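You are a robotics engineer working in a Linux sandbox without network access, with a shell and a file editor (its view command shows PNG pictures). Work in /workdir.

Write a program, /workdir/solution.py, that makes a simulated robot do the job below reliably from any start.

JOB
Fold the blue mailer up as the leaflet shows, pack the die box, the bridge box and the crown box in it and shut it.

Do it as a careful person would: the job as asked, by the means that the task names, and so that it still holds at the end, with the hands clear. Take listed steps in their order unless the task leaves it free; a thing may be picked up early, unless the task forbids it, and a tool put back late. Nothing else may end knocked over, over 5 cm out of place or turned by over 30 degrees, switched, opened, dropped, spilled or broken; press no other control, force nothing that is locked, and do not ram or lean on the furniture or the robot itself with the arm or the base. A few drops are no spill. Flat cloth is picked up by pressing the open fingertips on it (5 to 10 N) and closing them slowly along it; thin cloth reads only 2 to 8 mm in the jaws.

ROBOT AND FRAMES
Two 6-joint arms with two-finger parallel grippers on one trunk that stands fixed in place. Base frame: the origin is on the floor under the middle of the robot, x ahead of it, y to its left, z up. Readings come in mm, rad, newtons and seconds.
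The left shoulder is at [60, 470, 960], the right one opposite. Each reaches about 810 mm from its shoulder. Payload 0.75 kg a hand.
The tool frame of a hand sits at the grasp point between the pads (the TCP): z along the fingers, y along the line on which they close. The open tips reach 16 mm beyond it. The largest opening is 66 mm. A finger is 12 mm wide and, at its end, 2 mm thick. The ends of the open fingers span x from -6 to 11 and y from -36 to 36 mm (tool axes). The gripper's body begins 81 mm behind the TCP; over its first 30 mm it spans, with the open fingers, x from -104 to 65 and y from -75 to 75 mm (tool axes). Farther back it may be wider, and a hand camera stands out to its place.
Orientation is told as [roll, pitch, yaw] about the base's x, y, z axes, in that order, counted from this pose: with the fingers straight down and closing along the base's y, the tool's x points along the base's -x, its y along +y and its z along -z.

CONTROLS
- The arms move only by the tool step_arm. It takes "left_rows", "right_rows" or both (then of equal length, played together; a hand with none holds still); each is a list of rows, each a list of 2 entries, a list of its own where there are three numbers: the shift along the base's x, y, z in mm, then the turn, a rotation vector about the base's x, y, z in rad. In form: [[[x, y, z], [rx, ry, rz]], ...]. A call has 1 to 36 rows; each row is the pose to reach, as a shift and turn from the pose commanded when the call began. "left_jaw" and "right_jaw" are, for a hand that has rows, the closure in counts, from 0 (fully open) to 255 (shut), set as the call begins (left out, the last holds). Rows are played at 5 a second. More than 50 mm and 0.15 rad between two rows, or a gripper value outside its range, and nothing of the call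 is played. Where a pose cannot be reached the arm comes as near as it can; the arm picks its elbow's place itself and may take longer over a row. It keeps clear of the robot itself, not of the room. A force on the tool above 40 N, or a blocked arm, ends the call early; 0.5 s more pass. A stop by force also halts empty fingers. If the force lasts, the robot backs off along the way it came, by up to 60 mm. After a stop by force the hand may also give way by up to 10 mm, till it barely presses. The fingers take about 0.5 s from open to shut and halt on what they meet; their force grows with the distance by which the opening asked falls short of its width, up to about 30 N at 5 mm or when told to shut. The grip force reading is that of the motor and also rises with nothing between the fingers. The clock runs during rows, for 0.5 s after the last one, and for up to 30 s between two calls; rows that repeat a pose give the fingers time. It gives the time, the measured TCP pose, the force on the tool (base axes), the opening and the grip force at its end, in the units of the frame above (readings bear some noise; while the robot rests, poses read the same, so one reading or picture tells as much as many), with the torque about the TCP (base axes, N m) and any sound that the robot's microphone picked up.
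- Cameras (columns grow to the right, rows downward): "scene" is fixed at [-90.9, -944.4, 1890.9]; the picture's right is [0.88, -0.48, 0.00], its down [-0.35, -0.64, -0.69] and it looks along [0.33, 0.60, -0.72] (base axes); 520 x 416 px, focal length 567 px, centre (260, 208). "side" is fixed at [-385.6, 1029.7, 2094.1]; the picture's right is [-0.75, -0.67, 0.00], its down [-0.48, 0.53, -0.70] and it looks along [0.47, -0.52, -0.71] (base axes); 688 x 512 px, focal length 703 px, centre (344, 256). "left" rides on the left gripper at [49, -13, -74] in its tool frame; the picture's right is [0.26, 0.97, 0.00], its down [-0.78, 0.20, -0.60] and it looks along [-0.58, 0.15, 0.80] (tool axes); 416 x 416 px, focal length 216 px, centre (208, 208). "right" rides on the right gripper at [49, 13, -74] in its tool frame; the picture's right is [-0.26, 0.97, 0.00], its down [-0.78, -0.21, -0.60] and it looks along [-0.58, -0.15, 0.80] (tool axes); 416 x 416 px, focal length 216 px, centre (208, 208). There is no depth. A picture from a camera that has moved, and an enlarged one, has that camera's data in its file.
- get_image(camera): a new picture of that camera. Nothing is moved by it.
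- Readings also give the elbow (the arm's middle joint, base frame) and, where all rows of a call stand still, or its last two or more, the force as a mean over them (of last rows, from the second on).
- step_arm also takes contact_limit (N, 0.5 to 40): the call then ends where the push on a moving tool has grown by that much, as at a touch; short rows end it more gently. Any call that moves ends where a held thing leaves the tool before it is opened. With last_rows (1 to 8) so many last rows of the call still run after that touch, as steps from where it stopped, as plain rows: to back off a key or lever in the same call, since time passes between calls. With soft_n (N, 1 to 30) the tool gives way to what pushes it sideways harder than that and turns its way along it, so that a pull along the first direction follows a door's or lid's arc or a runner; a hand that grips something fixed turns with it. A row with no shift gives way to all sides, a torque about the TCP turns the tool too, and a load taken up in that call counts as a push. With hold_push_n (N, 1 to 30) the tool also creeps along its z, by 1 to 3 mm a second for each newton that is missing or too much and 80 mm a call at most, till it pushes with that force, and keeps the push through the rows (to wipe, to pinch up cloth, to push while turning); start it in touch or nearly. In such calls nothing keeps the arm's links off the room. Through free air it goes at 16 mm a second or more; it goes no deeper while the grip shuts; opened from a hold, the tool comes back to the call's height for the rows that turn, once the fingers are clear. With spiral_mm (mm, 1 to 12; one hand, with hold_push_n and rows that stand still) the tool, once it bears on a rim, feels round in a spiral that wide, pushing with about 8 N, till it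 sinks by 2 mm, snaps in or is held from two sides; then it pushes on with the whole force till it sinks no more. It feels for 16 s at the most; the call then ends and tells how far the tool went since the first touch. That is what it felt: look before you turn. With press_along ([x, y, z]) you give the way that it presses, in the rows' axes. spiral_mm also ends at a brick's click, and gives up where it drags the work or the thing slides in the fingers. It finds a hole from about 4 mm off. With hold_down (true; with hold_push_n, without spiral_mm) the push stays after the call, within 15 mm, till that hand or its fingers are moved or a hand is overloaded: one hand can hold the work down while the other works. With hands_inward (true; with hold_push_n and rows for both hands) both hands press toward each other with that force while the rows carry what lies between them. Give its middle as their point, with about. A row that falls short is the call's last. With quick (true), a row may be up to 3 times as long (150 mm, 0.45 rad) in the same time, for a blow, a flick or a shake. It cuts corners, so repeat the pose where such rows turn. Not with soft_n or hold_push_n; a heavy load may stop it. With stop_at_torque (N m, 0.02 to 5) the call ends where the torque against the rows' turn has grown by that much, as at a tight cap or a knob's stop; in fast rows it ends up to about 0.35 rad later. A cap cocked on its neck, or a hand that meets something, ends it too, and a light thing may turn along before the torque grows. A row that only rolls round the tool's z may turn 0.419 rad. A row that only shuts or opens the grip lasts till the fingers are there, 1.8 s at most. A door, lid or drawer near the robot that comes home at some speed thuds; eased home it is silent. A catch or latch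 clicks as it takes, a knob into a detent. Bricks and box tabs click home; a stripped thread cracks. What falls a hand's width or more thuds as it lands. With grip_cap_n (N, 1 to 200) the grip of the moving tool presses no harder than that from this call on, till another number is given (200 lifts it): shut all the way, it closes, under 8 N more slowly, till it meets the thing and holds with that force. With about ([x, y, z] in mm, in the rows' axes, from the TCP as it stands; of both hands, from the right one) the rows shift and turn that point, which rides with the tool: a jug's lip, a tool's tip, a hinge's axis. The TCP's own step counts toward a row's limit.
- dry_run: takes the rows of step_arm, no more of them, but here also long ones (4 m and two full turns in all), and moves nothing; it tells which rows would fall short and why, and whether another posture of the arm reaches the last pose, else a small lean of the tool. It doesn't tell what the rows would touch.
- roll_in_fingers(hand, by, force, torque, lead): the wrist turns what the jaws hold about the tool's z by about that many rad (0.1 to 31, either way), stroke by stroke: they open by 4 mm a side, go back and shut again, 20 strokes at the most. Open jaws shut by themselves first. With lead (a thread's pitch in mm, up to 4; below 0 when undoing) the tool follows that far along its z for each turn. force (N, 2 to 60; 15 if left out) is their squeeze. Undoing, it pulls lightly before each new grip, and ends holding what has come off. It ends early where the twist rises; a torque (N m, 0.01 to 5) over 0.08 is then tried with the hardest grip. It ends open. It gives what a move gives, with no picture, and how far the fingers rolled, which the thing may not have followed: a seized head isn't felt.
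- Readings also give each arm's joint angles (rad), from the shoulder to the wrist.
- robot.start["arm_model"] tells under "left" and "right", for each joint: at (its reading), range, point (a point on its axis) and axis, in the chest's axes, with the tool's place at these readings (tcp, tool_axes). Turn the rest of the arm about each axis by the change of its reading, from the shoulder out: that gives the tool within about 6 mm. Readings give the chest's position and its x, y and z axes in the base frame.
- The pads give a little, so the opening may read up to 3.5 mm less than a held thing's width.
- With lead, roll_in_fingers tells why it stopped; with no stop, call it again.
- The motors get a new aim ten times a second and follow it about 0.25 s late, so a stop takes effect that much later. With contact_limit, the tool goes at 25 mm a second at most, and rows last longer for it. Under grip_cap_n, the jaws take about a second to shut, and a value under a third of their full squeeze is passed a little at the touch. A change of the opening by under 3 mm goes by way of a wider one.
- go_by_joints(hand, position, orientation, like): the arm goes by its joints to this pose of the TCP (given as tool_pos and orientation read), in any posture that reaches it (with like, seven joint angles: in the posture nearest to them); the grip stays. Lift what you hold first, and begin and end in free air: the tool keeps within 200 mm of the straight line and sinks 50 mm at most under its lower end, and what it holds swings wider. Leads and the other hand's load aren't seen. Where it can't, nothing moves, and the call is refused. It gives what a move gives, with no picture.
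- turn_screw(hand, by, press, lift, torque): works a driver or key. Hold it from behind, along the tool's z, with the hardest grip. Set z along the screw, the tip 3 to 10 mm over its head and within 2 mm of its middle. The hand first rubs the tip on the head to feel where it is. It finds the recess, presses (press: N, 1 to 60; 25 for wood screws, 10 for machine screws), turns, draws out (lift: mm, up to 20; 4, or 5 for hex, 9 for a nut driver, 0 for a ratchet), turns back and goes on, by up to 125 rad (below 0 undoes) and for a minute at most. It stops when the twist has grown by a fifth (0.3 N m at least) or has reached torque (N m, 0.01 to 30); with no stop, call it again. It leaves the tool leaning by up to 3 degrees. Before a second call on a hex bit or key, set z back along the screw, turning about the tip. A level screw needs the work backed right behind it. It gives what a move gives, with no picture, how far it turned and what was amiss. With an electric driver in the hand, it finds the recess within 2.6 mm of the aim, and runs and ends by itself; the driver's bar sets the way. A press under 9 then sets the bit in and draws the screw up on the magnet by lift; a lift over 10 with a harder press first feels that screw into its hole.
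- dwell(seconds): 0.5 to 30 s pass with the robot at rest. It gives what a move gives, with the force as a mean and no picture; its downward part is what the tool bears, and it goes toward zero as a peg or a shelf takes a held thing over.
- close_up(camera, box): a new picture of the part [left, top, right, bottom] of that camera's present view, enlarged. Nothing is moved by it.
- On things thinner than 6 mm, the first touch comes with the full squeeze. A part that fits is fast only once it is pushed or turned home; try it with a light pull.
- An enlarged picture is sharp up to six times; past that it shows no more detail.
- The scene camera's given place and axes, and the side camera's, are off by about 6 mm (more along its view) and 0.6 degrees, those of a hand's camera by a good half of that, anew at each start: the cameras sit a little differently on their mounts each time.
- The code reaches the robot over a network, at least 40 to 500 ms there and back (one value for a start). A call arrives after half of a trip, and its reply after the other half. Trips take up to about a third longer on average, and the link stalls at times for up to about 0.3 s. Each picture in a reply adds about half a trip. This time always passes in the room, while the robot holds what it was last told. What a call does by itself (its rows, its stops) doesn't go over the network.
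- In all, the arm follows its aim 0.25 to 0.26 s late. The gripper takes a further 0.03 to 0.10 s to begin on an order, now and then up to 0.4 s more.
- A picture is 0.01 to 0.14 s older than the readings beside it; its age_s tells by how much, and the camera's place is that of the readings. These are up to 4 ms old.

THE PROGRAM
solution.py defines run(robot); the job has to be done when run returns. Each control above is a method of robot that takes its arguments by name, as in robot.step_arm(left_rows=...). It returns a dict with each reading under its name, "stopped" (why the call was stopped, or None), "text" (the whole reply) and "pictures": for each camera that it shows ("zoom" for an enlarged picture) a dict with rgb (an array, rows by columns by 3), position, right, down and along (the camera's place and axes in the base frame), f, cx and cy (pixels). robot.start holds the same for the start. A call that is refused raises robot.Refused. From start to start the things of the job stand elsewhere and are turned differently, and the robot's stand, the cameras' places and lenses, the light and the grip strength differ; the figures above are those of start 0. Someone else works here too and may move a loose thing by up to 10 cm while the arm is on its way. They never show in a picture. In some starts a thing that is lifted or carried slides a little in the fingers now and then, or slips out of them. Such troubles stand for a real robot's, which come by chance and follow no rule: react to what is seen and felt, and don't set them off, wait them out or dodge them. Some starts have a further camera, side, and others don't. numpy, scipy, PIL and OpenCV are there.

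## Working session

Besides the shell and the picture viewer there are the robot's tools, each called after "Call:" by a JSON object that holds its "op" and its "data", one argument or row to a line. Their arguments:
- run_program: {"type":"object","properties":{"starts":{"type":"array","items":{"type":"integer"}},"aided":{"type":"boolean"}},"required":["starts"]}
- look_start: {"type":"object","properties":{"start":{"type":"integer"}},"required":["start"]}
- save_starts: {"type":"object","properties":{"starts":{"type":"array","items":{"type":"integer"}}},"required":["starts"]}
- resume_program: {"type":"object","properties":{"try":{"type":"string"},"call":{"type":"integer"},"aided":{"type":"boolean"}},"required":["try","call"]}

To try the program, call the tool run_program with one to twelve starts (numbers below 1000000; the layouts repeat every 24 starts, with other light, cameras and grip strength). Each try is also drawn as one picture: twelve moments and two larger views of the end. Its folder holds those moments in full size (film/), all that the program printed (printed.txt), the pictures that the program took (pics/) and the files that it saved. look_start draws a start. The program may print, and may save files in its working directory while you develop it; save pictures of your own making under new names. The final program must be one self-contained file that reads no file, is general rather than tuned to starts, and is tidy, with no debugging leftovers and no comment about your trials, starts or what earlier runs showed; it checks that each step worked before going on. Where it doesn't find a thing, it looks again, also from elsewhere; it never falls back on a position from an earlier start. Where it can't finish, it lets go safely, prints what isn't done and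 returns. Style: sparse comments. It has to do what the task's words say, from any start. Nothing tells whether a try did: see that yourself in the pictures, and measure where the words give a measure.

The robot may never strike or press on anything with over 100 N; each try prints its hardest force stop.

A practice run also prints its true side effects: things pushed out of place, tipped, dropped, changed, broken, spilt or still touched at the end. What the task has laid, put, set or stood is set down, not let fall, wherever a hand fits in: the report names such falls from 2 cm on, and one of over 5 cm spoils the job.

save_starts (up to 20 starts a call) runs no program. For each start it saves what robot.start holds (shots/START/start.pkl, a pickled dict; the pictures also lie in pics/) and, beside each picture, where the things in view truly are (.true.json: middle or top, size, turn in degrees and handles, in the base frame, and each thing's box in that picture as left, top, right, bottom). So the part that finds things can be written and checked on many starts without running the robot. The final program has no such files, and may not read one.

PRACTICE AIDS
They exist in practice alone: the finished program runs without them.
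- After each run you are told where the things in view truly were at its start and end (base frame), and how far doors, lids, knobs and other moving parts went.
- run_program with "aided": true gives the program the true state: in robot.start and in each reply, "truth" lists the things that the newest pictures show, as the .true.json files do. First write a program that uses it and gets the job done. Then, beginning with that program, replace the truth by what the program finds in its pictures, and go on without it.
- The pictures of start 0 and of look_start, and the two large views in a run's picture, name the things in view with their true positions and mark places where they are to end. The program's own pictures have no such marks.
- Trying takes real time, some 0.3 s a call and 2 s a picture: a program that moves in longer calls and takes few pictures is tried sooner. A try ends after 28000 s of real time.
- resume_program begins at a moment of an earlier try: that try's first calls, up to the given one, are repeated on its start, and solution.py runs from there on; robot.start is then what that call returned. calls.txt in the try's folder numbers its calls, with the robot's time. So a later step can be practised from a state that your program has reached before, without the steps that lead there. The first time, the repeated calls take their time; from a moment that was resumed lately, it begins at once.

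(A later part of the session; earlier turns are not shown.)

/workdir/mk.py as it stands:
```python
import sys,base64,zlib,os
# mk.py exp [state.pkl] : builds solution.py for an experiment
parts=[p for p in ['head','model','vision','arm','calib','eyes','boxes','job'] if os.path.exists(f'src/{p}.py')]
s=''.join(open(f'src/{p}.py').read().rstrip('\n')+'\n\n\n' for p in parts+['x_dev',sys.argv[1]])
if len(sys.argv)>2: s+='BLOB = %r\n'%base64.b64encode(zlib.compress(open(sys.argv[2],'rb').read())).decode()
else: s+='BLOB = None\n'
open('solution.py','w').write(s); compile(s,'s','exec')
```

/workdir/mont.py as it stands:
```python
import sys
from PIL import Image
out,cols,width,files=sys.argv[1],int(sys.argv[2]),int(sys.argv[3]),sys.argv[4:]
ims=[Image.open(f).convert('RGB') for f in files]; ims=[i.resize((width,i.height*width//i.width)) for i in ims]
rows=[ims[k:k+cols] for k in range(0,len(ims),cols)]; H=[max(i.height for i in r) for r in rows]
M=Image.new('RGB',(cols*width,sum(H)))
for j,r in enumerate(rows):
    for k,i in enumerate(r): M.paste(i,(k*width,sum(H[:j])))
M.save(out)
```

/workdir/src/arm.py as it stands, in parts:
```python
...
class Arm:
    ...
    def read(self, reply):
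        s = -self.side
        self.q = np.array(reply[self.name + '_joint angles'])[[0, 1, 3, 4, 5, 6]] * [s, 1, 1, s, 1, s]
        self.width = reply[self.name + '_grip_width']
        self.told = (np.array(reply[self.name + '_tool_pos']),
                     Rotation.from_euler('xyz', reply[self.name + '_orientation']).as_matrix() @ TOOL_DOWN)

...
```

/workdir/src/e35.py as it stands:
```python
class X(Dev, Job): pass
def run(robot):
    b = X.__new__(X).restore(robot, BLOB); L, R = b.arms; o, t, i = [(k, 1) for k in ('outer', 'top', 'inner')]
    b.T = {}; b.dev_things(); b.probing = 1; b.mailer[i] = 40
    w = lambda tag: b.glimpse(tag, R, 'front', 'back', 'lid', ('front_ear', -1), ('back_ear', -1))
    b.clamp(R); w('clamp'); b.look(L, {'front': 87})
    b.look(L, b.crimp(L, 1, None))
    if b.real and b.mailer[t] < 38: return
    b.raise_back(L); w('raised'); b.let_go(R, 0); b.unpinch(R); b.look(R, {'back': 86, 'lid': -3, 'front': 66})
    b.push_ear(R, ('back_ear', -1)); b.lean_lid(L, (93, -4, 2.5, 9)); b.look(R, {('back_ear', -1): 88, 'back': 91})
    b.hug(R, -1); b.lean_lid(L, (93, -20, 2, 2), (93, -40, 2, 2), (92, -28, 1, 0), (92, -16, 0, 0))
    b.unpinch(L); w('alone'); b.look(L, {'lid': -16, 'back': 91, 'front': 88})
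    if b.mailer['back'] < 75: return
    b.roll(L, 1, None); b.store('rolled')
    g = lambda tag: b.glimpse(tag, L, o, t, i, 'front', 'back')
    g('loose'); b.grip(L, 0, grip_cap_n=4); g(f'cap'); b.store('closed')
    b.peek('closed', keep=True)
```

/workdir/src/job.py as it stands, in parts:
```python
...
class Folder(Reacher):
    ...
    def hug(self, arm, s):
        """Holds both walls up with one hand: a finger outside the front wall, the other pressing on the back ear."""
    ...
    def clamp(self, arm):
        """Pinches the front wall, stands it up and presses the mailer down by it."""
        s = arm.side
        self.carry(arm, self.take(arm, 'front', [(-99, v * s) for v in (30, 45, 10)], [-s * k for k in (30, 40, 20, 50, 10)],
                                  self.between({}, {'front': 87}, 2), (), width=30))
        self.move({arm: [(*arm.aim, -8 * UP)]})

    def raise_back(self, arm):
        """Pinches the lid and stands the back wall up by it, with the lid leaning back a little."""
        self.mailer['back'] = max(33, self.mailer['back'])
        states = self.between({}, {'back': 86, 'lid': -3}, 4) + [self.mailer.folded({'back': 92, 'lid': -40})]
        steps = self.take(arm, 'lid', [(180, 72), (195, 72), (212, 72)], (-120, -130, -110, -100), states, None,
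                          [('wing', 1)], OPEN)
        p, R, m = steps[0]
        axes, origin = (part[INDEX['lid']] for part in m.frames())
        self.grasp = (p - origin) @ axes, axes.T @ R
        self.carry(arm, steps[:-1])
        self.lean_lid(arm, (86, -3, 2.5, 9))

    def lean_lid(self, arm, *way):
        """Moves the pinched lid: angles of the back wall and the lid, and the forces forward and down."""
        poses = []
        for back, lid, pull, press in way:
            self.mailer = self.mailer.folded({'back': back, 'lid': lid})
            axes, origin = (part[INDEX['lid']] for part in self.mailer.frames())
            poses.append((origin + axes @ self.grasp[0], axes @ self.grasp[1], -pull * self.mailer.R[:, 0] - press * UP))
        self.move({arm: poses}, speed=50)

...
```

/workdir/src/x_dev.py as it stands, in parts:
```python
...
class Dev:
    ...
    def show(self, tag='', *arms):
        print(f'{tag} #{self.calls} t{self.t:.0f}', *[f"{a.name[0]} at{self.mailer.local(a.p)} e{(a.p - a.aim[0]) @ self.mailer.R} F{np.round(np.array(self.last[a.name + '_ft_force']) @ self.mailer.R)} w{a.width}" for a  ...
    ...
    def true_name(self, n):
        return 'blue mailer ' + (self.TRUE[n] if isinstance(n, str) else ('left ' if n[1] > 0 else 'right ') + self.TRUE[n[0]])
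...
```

```bash
cd /workdir; cat runs/087_start22/printed.txt | cut -c1-150 | head -22
```

```text
  clamp #202 at[-59.2 -10.5  41.8] e[-0.5 -0.5 -0.6] F[-4. -1. 12.] w1.8 [375.0, 148.0, 741.0] 85.4 29.6 None 79.5 1.3
  saw z12 #206 t454 [375.4 146.7] 12.5 e[ 0.4 -1.3  0.5] -0.5 0.69 fr=86 lfe=78(83) li=40(37)
     left z[0.17, -0.22, -0.96]>[0.17, -0.05, -0.98] x[ 0.   1.  -0.2] other at[-59.5 -11.2  42.4] z[0.04, 0.77, -0.64] gap 37
  up #210 at[-5.1 92.8 79.9] e[0.9 2.3 0.1] F[-3.  7.  2.] w0.1 [375.0, 148.0, 741.0] 85.2 2.7 43.4
  crimp #212 at[-6.  86.2 76.2] e[ 0.  -0.3 -0.6] F[-2.  7.  7.] w0.1 [375.0, 148.0, 741.0] 90.4 5.5 48.9
  crimp #214 at[-6.4 82.6 73.2] e[-0.4 -2.6 -1.4] F[1. 8. 9.] w0.1 [375.0, 148.0, 741.0] 90.9 13.3 67.5
  crimp #216 at[-6.7 77.7 71.8] e[-0.7 -5.5 -1.3] F[ 3. 10. 14.] w0.1 [375.0, 148.0, 741.0] 92.6 35.1 53.1
  crimp #218 at[-7.2 75.5 69.8] e[-1.2 -5.8 -1.8] F[ 4.  9. 13.] w0.1 [375.0, 148.0, 741.0] 92.5 56.6 39.4
  crimp #220 at[-6.8 74.7 68.5] e[-0.8 -5.  -0.6] F[ 4.  3. 18.] w0.1 [375.0, 148.0, 741.0] 92.3 70.4 31.0
  crimp #222 at[-6.8 74.9 67.5] e[-0.8 -4.4  0.8] F[ 1.  3. 20.] w0.1 [375.0, 148.0, 741.0] 92.0 75.5 23.8
  crimp #224 at[-7.2 75.9 67.1] e[-1.2 -3.4  1.4] F[ 2.  3. 24.] w0.1 [375.0, 148.0, 741.0] 90.7 82.8 14.2
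  saw z13 #230 t484 [376.3 146.7] 12.9 e[ 1.3 -1.3  0.5] -0.1 0.67 lfe=77(83) lo=47(52) lt=48(44) li=36(33)
     left z[-0.42, -0.87, -0.27]>[-0.31, -0.87, -0.39] x[-0.7  0.5 -0.5] other at[-60.4 -10.5  42.4] z[0.05, 0.77, -0.64] gap 103
  raised #237 at[-61.  -10.6  41.6] e[-0.6 -0.1 -0.9] F[-2.  0. 11.] w1.7 [375.0, 149.0, 741.0] 84.6 87.2 0.6 79.4 None
  saw z14 #245 t514 [370.5 149.3] 11.0 e[ 0.5 -1.7 -0.5] -0.0 0.72 fr=66? ba=86 lfe=78(83) lo=47(51)
     right z[0.24, 0.9, -0.37]>[0.24, 0.9, -0.37] x[-0.8 -0.1 -0.7] other at[ 70.9  70.6 122.9] z[-0.03, -0.87, -0.5] gap 102
  saw z15 #256 t542 [374.5 158. ] 8.7 e[22.5  1.   0.5] 0.7 0.11 ba=97(83) li=-4(10) lo=47(50) rbe=87(23) rw=1(29)
  saw z16 #256 t542 [352.1 155.7] 7.7 e[ 0.1 -1.3  0.5] -0.3 0.53 ba=92(83) li=-4(10) rbe=102(23) rw=1(29)
     right z[0.08, 0.93, -0.37]>[-0.0, 0.93, -0.37] x[ 0.2 -0.4 -0.9] other at[ 67.3  66.1 123.4] z[0.04, -0.87, -0.5] gap 99
  swung #260 at[-26.5 -61.2  57.3] e[ 0.5 -0.2 -0.1] F[-9. -6.  5.] w65.8 [352.0, 156.0, 742.0] 88.8 None 79.3 22.6
  landed #262 at[-28.1 -70.5  33.9] e[ -1.1  -9.5 -21.5] F[-7. -3.  5.] w65.8 [352.0, 156.0, 741.0] 86.7 None 79.3 22.6
  alone #266 at[-23.3 -75.2  30.7] e[  3.7 -14.2 -24.8] F[-4. -3.  4.] w65.8 [348.0, 158.0, 749.0] 74.7 None 2.1 78.3 22.5
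```

```bash
cd /workdir; sed -n '245,256p' runs/087_start22/calls.txt | tr '\n' ';'; python mont.py /tmp/a.png 1 1400 runs/087_start22/z14_look.png runs/087_start22/z16_look.png
```

```text
245 515.8 s get_image;246 519.8 s step_arm;247 524.3 s step_arm;248 527.6 s step_arm;249 530.1 s step_arm;250 532.9 s step_arm;251 534.2 s step_arm;252 535.3 s step_arm;253 541.6 s step_arm;254 542.0 s close_up;255 542.6 s close_up;256 543.2 s get_image;
```

View /tmp/a.png

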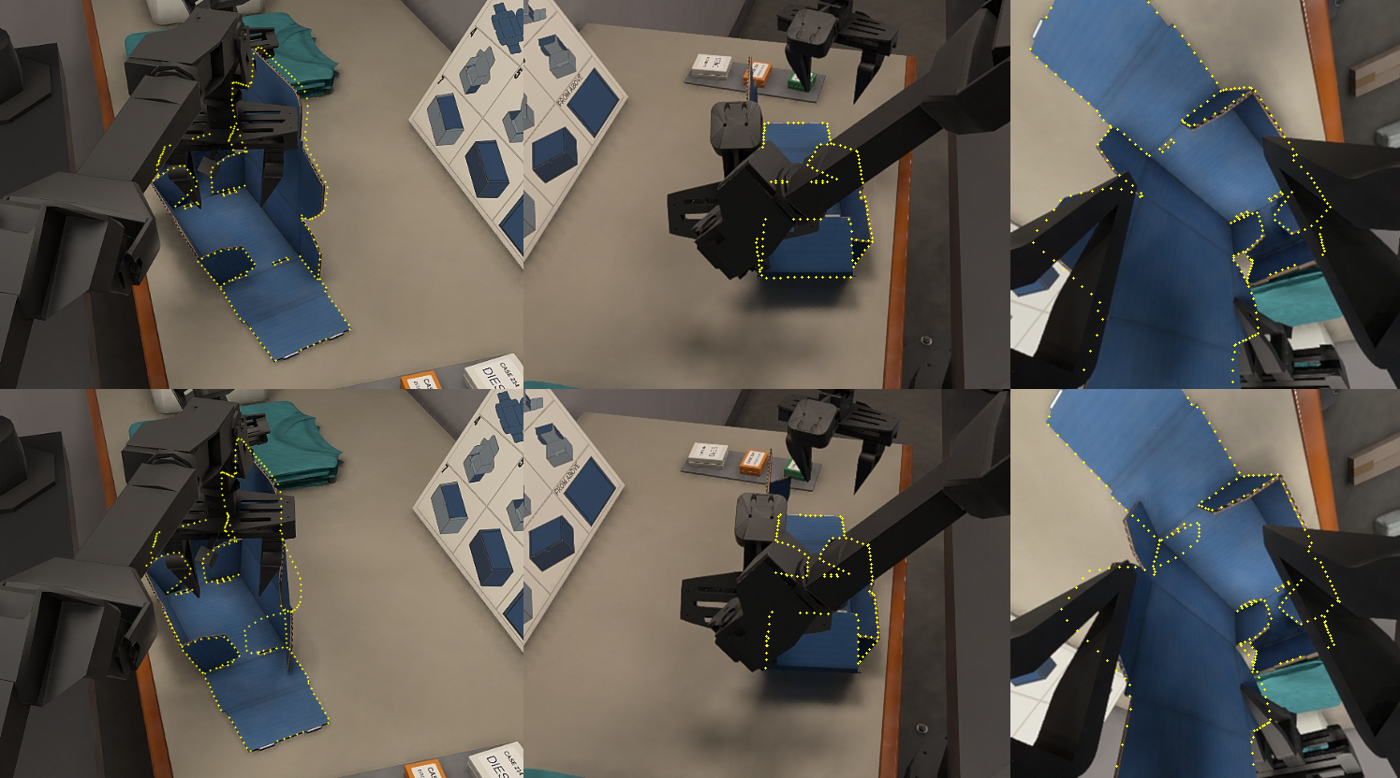

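```bash
cd /workdir
sed -i "s/{'back': 86, 'lid': -3}, 4)/{'back': 78, 'lid': 6}, 4)/; s/self.lean_lid(arm, (86, -3, 2.5, 9))/self.lean_lid(arm, (78, 6, 0, 5))/" src/job.py
python - <<'E'
s=open('/workdir/src/e35.py').read()
a=s.index("    b.clamp(R)"); b=s.index("    b.raise_back")
s=s[:a]+s[b:]
s=s.replace("b.mailer[i] = 40","b.mailer[o] = 50").replace("{'back': 86, 'lid': -3, 'front': 66}","{'back': 78, 'lid': 6, 'front': 66}").replace("b.lean_lid(L, (93, -4, 2.5, 9));","b.lean_lid(L, (80, 6, 0, 9), (93, -3, 2.5, 9));")
s=s.replace("    b.hug(R, -1)","    if b.real and b.T.get(b.true_name(('back_ear', -1)), {'now': 90})['now'] < 70: return\n    b.hug(R, -1)")
open('/workdir/src/e36.py','w').write(s)
E
python mk.py e36 runs/087_start22/state_230.pkl && python mock.py 2>&1 | tail -9
```

```text
     left z[-0.42, -0.87, -0.27]>[-0.31, -0.87, -0.39] x[-0.7  0.5 -0.5] other at[-60.4 -10.5  42.4] z[0.05, 0.77, -0.64] gap 103
  look t 23
     right z[0.37, 0.8, -0.47]>[0.37, 0.8, -0.47] x[-0.2 -0.4 -0.9] other at[ 76.1  72.  121.8] z[-0.05, -0.87, -0.5] gap 106
  look t 45
     right z[0.09, 0.93, -0.36]>[-0.0, 0.93, -0.37] x[ 0.2 -0.4 -0.9] other at[ 53.1  72.  123.4] z[-0.0, -0.87, -0.5] gap 102
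  look t 67
     left z[0.21, -0.2, -0.96]>[0.21, -0.03, -0.98] x[1.  0.  0.2] other at[-27.  -61.   55.4] z[-0.0, 0.93, -0.37] gap 89
  peek closed t 81
```

Call:
{"op": "resume_program", "data": {
  "try": "087_start22",
  "call": 230,
  "aided": true
}}

```text
start 22: the program crashed; ended at 556 s after 33 calls; force stops 0; side effects: case mailer lid is still touched; case mailer left dust is still touched; picture: runs/088_start22/film.png
truly, at the start (base frame, mm): blue mailer middle [374.0, 163.0, 741.0], turned -80.0 degrees; die box middle [587.0, -188.0, 755.0], turned -87.0 degrees; blue mailer inside top [378.0, 164.0, 743.0], turned -80.0 degrees; bridge box middle [502.0, -183.0, 754.0], turned -94.0 degrees; crown box middle [422.0, -178.0, 754.0], turned -100.0 degrees; blue mailer front wall middle [286.0, 148.0, 741.0], turned to 0.0 degrees (shut 90.0, open 0.0); blue mailer right front ear middle [306.0, 40.0, 741.0], turned to -0.0 degrees (shut 90.0, open 0.0); blue mailer right outer wall middle [395.0, 44.0, 741.0], turned to -0.0 degrees (shut 90.0, open 0.0); blue mailer right wall top middle [401.0, 9.0, 741.0], turned to 0.0 degrees (shut 90.0, open 0.0); blue mailer back wall middle [461.0, 179.0, 741.0], turned to 0.0 degrees (shut 90.0, open 0.0); blue mailer left front ear middle [268.0, 256.0, 741.0], turned to -0.0 degrees (shut 90.0, open 0.0); blue mailer right back ear middle [479.0, 70.0, 741.0], turned to 0.0 degrees (shut 90.0, open 0.0); blue mailer left outer wall middle [353.0, 282.0, 741.0], turned to -0.0 degrees (shut 90.0, open 0.0); blue mailer right inner wall middle [407.0, -26.0, 741.0], turned to 0.0 degrees (shut 90.0, open 0.0); blue mailer left wall top middle [346.0, 318.0, 741.0], turned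 to 0.0 degrees (shut 90.0, open 0.0); blue mailer left back ear middle [441.0, 287.0, 741.0], turned to 0.0 degrees (shut 90.0, open 0.0)
truly, at the end (base frame, mm): blue mailer middle [286.0, 154.0, 741.0], turned -88.0 degrees; die box middle [587.0, -188.0, 755.0], turned -87.0 degrees; blue mailer inside top [290.0, 155.0, 743.0], turned -88.0 degrees; bridge box middle [502.0, -183.0, 754.0], turned -94.0 degrees; crown box middle [422.0, -178.0, 754.0], turned -100.0 degrees; blue mailer left lid wing middle [380.0, 259.0, 845.0], turned to 6.5 degrees (shut 90.0, open 0.0); blue mailer right lid wing middle [389.0, 57.0, 845.0], turned to 1.4 degrees (shut 90.0, open 0.0); blue mailer lid middle [386.0, 158.0, 845.0], turned to 41.7 degrees (shut 90.0, open 0.0); blue mailer left back ear middle [341.0, 243.0, 781.0], turned to 86.0 degrees (shut 90.0, open 0.0); blue mailer tuck flap middle [387.0, 158.0, 928.0], turned to -0.0 degrees (shut 90.0, open 0.0); blue mailer left inner wall middle [282.0, 267.0, 824.0], turned to 32.5 degrees (shut 90.0, open 0.0); blue mailer right back ear middle [356.0, 51.0, 774.0], turned to 35.4 degrees (shut 90.0, open 0.0); blue mailer left wall top middle [281.0, 285.0, 794.0], turned to 42.9 degrees (shut 90.0, open 0.0); blue mailer back wall middle [364.0, 157.0, 766.0], turned to 47.7 degrees (shut 90.0, open 0.0); blue mailer left outer wall middle [282.0, 264.0, 766.0], turned to 49.0 degrees (shut 90.0, open 0.0); blue mailer right front ear middle [243.0, 63.0, 780.0], turned to 78.9 degrees (shut 90.0, open 0.0)
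truly, parts that move: blue mailer front wall turns from 90 (shut) to 0 (open) degrees: 0 at the start, 0 to 86.1 on the way, 72.8 at the end; blue mailer right front ear turns from 90 (shut) to 0 (open) degrees: -0 at the start, -0 to 79.5 on the way, 78.9 at the end; blue mailer right outer wall turns from 90 (shut) to 0 (open) degrees: -0 at the start, -0.2 to 1.2 on the way, 0 at the end; blue mailer right wall top turns from 90 (shut) to 0 (open) degrees: 0 at the start, -0.4 to 0 on the way, -0.1 at the end; blue mailer back wall turns from 90 (shut) to 0 (open) degrees: 0 at the start, 0 to 77.4 on the way, 47.7 at the end; blue mailer left front ear turns from 90 (shut) to 0 (open) degrees: -0 at the start, -0 to 135 on the way, 81.7 at the end; blue mailer right back ear turns from 90 (shut) to 0 (open) degrees: 0 at the start, 0 to 70.5 on the way, 35.4 at the end; blue mailer left outer wall turns from 90 (shut) to 0 (open) degrees: -0 at the start, -0 to 92.9 on the way, 49 at the end
     left z[-0.42, -0.87, -0.27]>[-0.31, -0.87, -0.39] x[-0.7  0.5 -0.5] other at[-60.4 -10.5  42.4] z[0.05, 0.77, -0.64] gap 103
  raised #236 at[-61.  -10.3  42.2] e[-0.7  0.2 -0.3] F[-2. -1. 11.] w1.9 [376.0, 149.0, 741.0] 84.5 77.3 8.0 79.4 None
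  saw z14 #244 t510 [375.2 147.7] 13.4 e[ 0.2 -1.3 -0.5] -0.6 0.74 fr=66? ba=78 li=7 lfe=78(83)
     right z[0.37, 0.8, -0.47]>[0.37, 0.8, -0.47] x[-0.2 -0.4 -0.9] other at[ 77.6  70.2 121.8] z[-0.06, -0.87, -0.5] gap 105
  saw z15 #255 t537 [373.4 151.9] 10.6 e[90.4 -5.1  0.5] 10.6 0.03 ba=111(49) li=-3(40) lw=-1(8) rbe=88(35)
  saw z16 #255 t537 [282.3 156.3] 0.0 e[-0.7 -0.7  0.5] 0.0 0.35 ba=77(49) li=-3(40) lw=-1(8) rbe=90(35)
  saw z17 #259 t546 [373.5 144.9] 12.8 e[ 89.5 -10.1   0.5] 11.8 0.01 ba=128(48) li=-3(41) lfe=78(82) lw=-1(7) rbe=88(35)
  saw z18 #259 t546 [283.8 154.6] 1.3 e[-0.2 -0.4  0.5] 0.3 0.36 ba=76(48) li=-3(41) lfe=78(82) lw=-1(7) rbe=91(35)
  saw z19 #263 t554 [371.8 152. ] 13.3 e[85.8 -2.   0.5] 11.3 0.02 ba=114(48) li=-3(42) lw=-1(6) rbe=90(35)
  saw z20 #263 t554 [285.8 153.6] 1.6 e[-0.2 -0.4  0.5] -0.4 0.39 ba=84(48) li=-3(42) lw=-1(6) rbe=81(35)
Traceback (most recent call last):
  File "solution.py", line 1645, in run
    b.push_ear(R, ('back_ear', -1)); b.lean_lid(L, (80, 6, 0, 9), (93, -3, 2.5, 9)); b.look(R, {('back_ear', -1): 88, 'back': 91})
                                                                                     ~~~~~~^^^^^^^^^^^^^^^^^^^^^^^^^^^^^^^^^^^^^^^
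  File "solution.py", line 1546, in look
    m = super().look(*a, **k); self.store(str(self.calls), quiet=True); return m
  File "solution.py", line 1053, in look
    raise Trouble('the mailer was lost from sight')
<run_path>.Trouble: the mailer was lost from sight
```

```bash
cd /workdir; cat runs/088_start22/printed.txt | cut -c1-150 | head -8
```

```text
     left z[-0.42, -0.87, -0.27]>[-0.31, -0.87, -0.39] x[-0.7  0.5 -0.5] other at[-60.4 -10.5  42.4] z[0.05, 0.77, -0.64] gap 103
  raised #236 at[-61.  -10.3  42.2] e[-0.7  0.2 -0.3] F[-2. -1. 11.] w1.9 [376.0, 149.0, 741.0] 84.5 77.3 8.0 79.4 None
  saw z14 #244 t510 [375.2 147.7] 13.4 e[ 0.2 -1.3 -0.5] -0.6 0.74 fr=66? ba=78 li=7 lfe=78(83)
     right z[0.37, 0.8, -0.47]>[0.37, 0.8, -0.47] x[-0.2 -0.4 -0.9] other at[ 77.6  70.2 121.8] z[-0.06, -0.87, -0.5] gap 105
  saw z15 #255 t537 [373.4 151.9] 10.6 e[90.4 -5.1  0.5] 10.6 0.03 ba=111(49) li=-3(40) lw=-1(8) rbe=88(35)
  saw z16 #255 t537 [282.3 156.3] 0.0 e[-0.7 -0.7  0.5] 0.0 0.35 ba=77(49) li=-3(40) lw=-1(8) rbe=90(35)
  saw z17 #259 t546 [373.5 144.9] 12.8 e[ 89.5 -10.1   0.5] 11.8 0.01 ba=128(48) li=-3(41) lfe=78(82) lw=-1(7) rbe=88(35)
  saw z18 #259 t546 [283.8 154.6] 1.3 e[-0.2 -0.4  0.5] 0.3 0.36 ba=76(48) li=-3(41) lfe=78(82) lw=-1(7) rbe=91(35)
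```

```bash
cd /workdir
sed -i "s/{'back': 78, 'lid': 6}, 4)/{'back': 88, 'lid': -3}, 4)/; s/self.lean_lid(arm, (78, 6, 0, 5))/self.lean_lid(arm, (90, -3, 2, 13))/; s/poses.append((origin + axes @ self.grasp\[0\], axes/poses.append((origin + axes @ self.grasp[0] - min(3, press) * UP, axes/" src/job.py
python - <<'E'
s=open('/workdir/src/e36.py').read()
s=s.replace("{'back': 78, 'lid': 6, 'front': 66}","{'back': 89, 'lid': -2, 'front': 66}").replace("b.lean_lid(L, (80, 6, 0, 9), (93, -3, 2.5, 9));","b.show('', L); b.lean_lid(L, (93, -3, 2.5, 13));").replace("w('raised');","w('raised'); b.show('', L);")
s=s.replace("(93, -20, 2, 2), (93, -40, 2, 2)","(93, -20, 2, 1), (93, -40, 2, 1)")
open('/workdir/src/e36.py','w').write(s)
E
python mk.py e36 runs/087_start22/state_230.pkl && python mock.py 2>&1 | tail -9
```

```text
  File "solution.py", line 1231, in push_ear
    poses = plan(self.arrange(arm, options, plan, 0, [ear, 'back'], None))[0]
                 ~~~~~~~~~~~~^^^^^^^^^^^^^^^^^^^^^^^^^^^^^^^^^^^^^^^^^^^^
  File "solution.py", line 1563, in arrange
    try: return super().arrange(*a)
                ~~~~~~~~~~~~~~~^^^^
  File "solution.py", line 1118, in arrange
    raise NoWay(f'the hands cannot get at the {moved[0]}')
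sol.NoWay: the hands cannot get at the ('back_ear', -1)
```

Call:
{"op": "resume_program", "data": {
  "try": "087_start22",
  "call": 230,
  "aided": true
}}

```text
start 22: the program crashed; ended at 513 s after 14 calls; force stops 0; side effects: case mailer lid is still touched; case mailer left dust is still touched; picture: runs/089_start22/film.png
truly, at the start (base frame, mm): blue mailer middle [374.0, 163.0, 741.0], turned -80.0 degrees; die box middle [587.0, -188.0, 755.0], turned -87.0 degrees; blue mailer inside top [378.0, 164.0, 743.0], turned -80.0 degrees; bridge box middle [502.0, -183.0, 754.0], turned -94.0 degrees; crown box middle [422.0, -178.0, 754.0], turned -100.0 degrees; blue mailer front wall middle [286.0, 148.0, 741.0], turned to 0.0 degrees (shut 90.0, open 0.0); blue mailer right front ear middle [306.0, 40.0, 741.0], turned to -0.0 degrees (shut 90.0, open 0.0); blue mailer right outer wall middle [395.0, 44.0, 741.0], turned to -0.0 degrees (shut 90.0, open 0.0); blue mailer right wall top middle [401.0, 9.0, 741.0], turned to 0.0 degrees (shut 90.0, open 0.0); blue mailer back wall middle [461.0, 179.0, 741.0], turned to 0.0 degrees (shut 90.0, open 0.0); blue mailer left front ear middle [268.0, 256.0, 741.0], turned to -0.0 degrees (shut 90.0, open 0.0); blue mailer right back ear middle [479.0, 70.0, 741.0], turned to 0.0 degrees (shut 90.0, open 0.0); blue mailer left outer wall middle [353.0, 282.0, 741.0], turned to -0.0 degrees (shut 90.0, open 0.0); blue mailer right inner wall middle [407.0, -26.0, 741.0], turned to 0.0 degrees (shut 90.0, open 0.0); blue mailer left wall top middle [346.0, 318.0, 741.0], turned to 0.0 degrees (shut 90.0, open 0.0); blue mailer left back ear middle [441.0, 287.0, 741.0], turned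 to 0.0 degrees (shut 90.0, open 0.0)
truly, at the end (base frame, mm): blue mailer middle [371.0, 151.0, 742.0], turned -79.0 degrees; die box middle [587.0, -188.0, 755.0], turned -87.0 degrees; blue mailer inside top [375.0, 152.0, 743.0], turned -79.0 degrees; bridge box middle [502.0, -183.0, 754.0], turned -94.0 degrees; crown box middle [422.0, -178.0, 754.0], turned -100.0 degrees; blue mailer left lid wing middle [406.0, 261.0, 862.0], turned to -2.9 degrees (shut 90.0, open 0.0); blue mailer left inner wall middle [349.0, 259.0, 824.0], turned to 32.5 degrees (shut 90.0, open 0.0); blue mailer lid middle [424.0, 162.0, 861.0], turned to 2.2 degrees (shut 90.0, open 0.0); blue mailer right lid wing middle [444.0, 63.0, 862.0], turned to 0.5 degrees (shut 90.0, open 0.0); blue mailer left back ear middle [385.0, 242.0, 773.0], turned to 86.5 degrees (shut 90.0, open 0.0); blue mailer left wall top middle [345.0, 278.0, 795.0], turned to 43.7 degrees (shut 90.0, open 0.0); blue mailer tuck flap middle [422.0, 161.0, 945.0], turned to -1.5 degrees (shut 90.0, open 0.0); blue mailer right front ear middle [344.0, 54.0, 780.0], turned to 79.4 degrees (shut 90.0, open 0.0); blue mailer left outer wall middle [349.0, 258.0, 767.0], turned to 50.7 degrees (shut 90.0, open 0.0); blue mailer back wall middle [426.0, 162.0, 774.0], turned to 89.9 degrees (shut 90.0, open 0.0); blue mailer left front ear middle [309.0, 229.0, 780.0], turned to 82.7 degrees (shut 90.0, open 0.0)
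truly, parts that move: blue mailer front wall turns from 90 (shut) to 0 (open) degrees: 0 at the start, 0 to 86.3 on the way, 74.6 at the end; blue mailer right front ear turns from 90 (shut) to 0 (open) degrees: -0 at the start, -0 to 79.4 on the way, 79.4 at the end; blue mailer right outer wall turns from 90 (shut) to 0 (open) degrees: -0 at the start, -0 to 0.6 on the way, 0.4 at the end; blue mailer right wall top turns from 90 (shut) to 0 (open) degrees: 0 at the start, -0.1 to 0 on the way, -0.1 at the end; blue mailer back wall turns from 90 (shut) to 0 (open) degrees: 0 at the start, 0 to 89.9 on the way, 89.9 at the end; blue mailer left front ear turns from 90 (shut) to 0 (open) degrees: -0 at the start, -0 to 83.6 on the way, 82.7 at the end; blue mailer right back ear turns from 90 (shut) to 0 (open) degrees: 0 at the start, 0 to 1.3 on the way, 1.3 at the end; blue mailer left outer wall turns from 90 (shut) to 0 (open) degrees: -0 at the start, -0 to 52.4 on the way, 50.7 at the end
     left z[-0.42, -0.87, -0.27]>[-0.31, -0.87, -0.39] x[-0.7  0.5 -0.5] other at[-60.4 -10.5  42.4] z[0.05, 0.77, -0.64] gap 103
  raised #236 at[-61.  -10.3  42.2] e[-0.7  0.2 -0.3] F[-3. -0. 11.] w2.0 [376.0, 149.0, 741.0] 84.4 88.5 3.6 79.4 None
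 #236 t498 l at[ 55.4  73.6 123.4] e[-4.2  1.6  3. ] F[ 9. -5. 21.] w2.4
  saw z14 #244 t511 [371.4 148.9] 11.0 e[ 0.4 -2.1 -0.5] -0.0 0.76 fr=66? ba=89 lfe=77(83) lo=47(51)
       Counter({'the joints': 96, 'the table': 31, "body ('wing', -1)": 27, "finger ('wing', -1)": 10, "finger ('front_ear', -1)": 10, "body ('front_ear', -1)": 1})
Traceback (most recent call last):
  File "solution.py", line 1645, in run
    b.push_ear(R, ('back_ear', -1)); b.show('', L); b.lean_lid(L, (93, -3, 2.5, 13)); b.look(R, {('back_ear', -1): 88, 'back': 91})
    ~~~~~~~~~~^^^^^^^^^^^^^^^^^^^^^
  File "solution.py", line 1231, in push_ear
    poses = plan(self.arrange(arm, options, plan, 0, [ear, 'back'], None))[0]
                 ~~~~~~~~~~~~^^^^^^^^^^^^^^^^^^^^^^^^^^^^^^^^^^^^^^^^^^^^
  File "solution.py", line 1563, in arrange
    try: return super().arrange(*a)
                ~~~~~~~~~~~~~~~^^^^
  File "solution.py", line 1118, in arrange
    raise NoWay(f'the hands cannot get at the {moved[0]}')
<run_path>.NoWay: the hands cannot get at the ('back_ear', -1)
```

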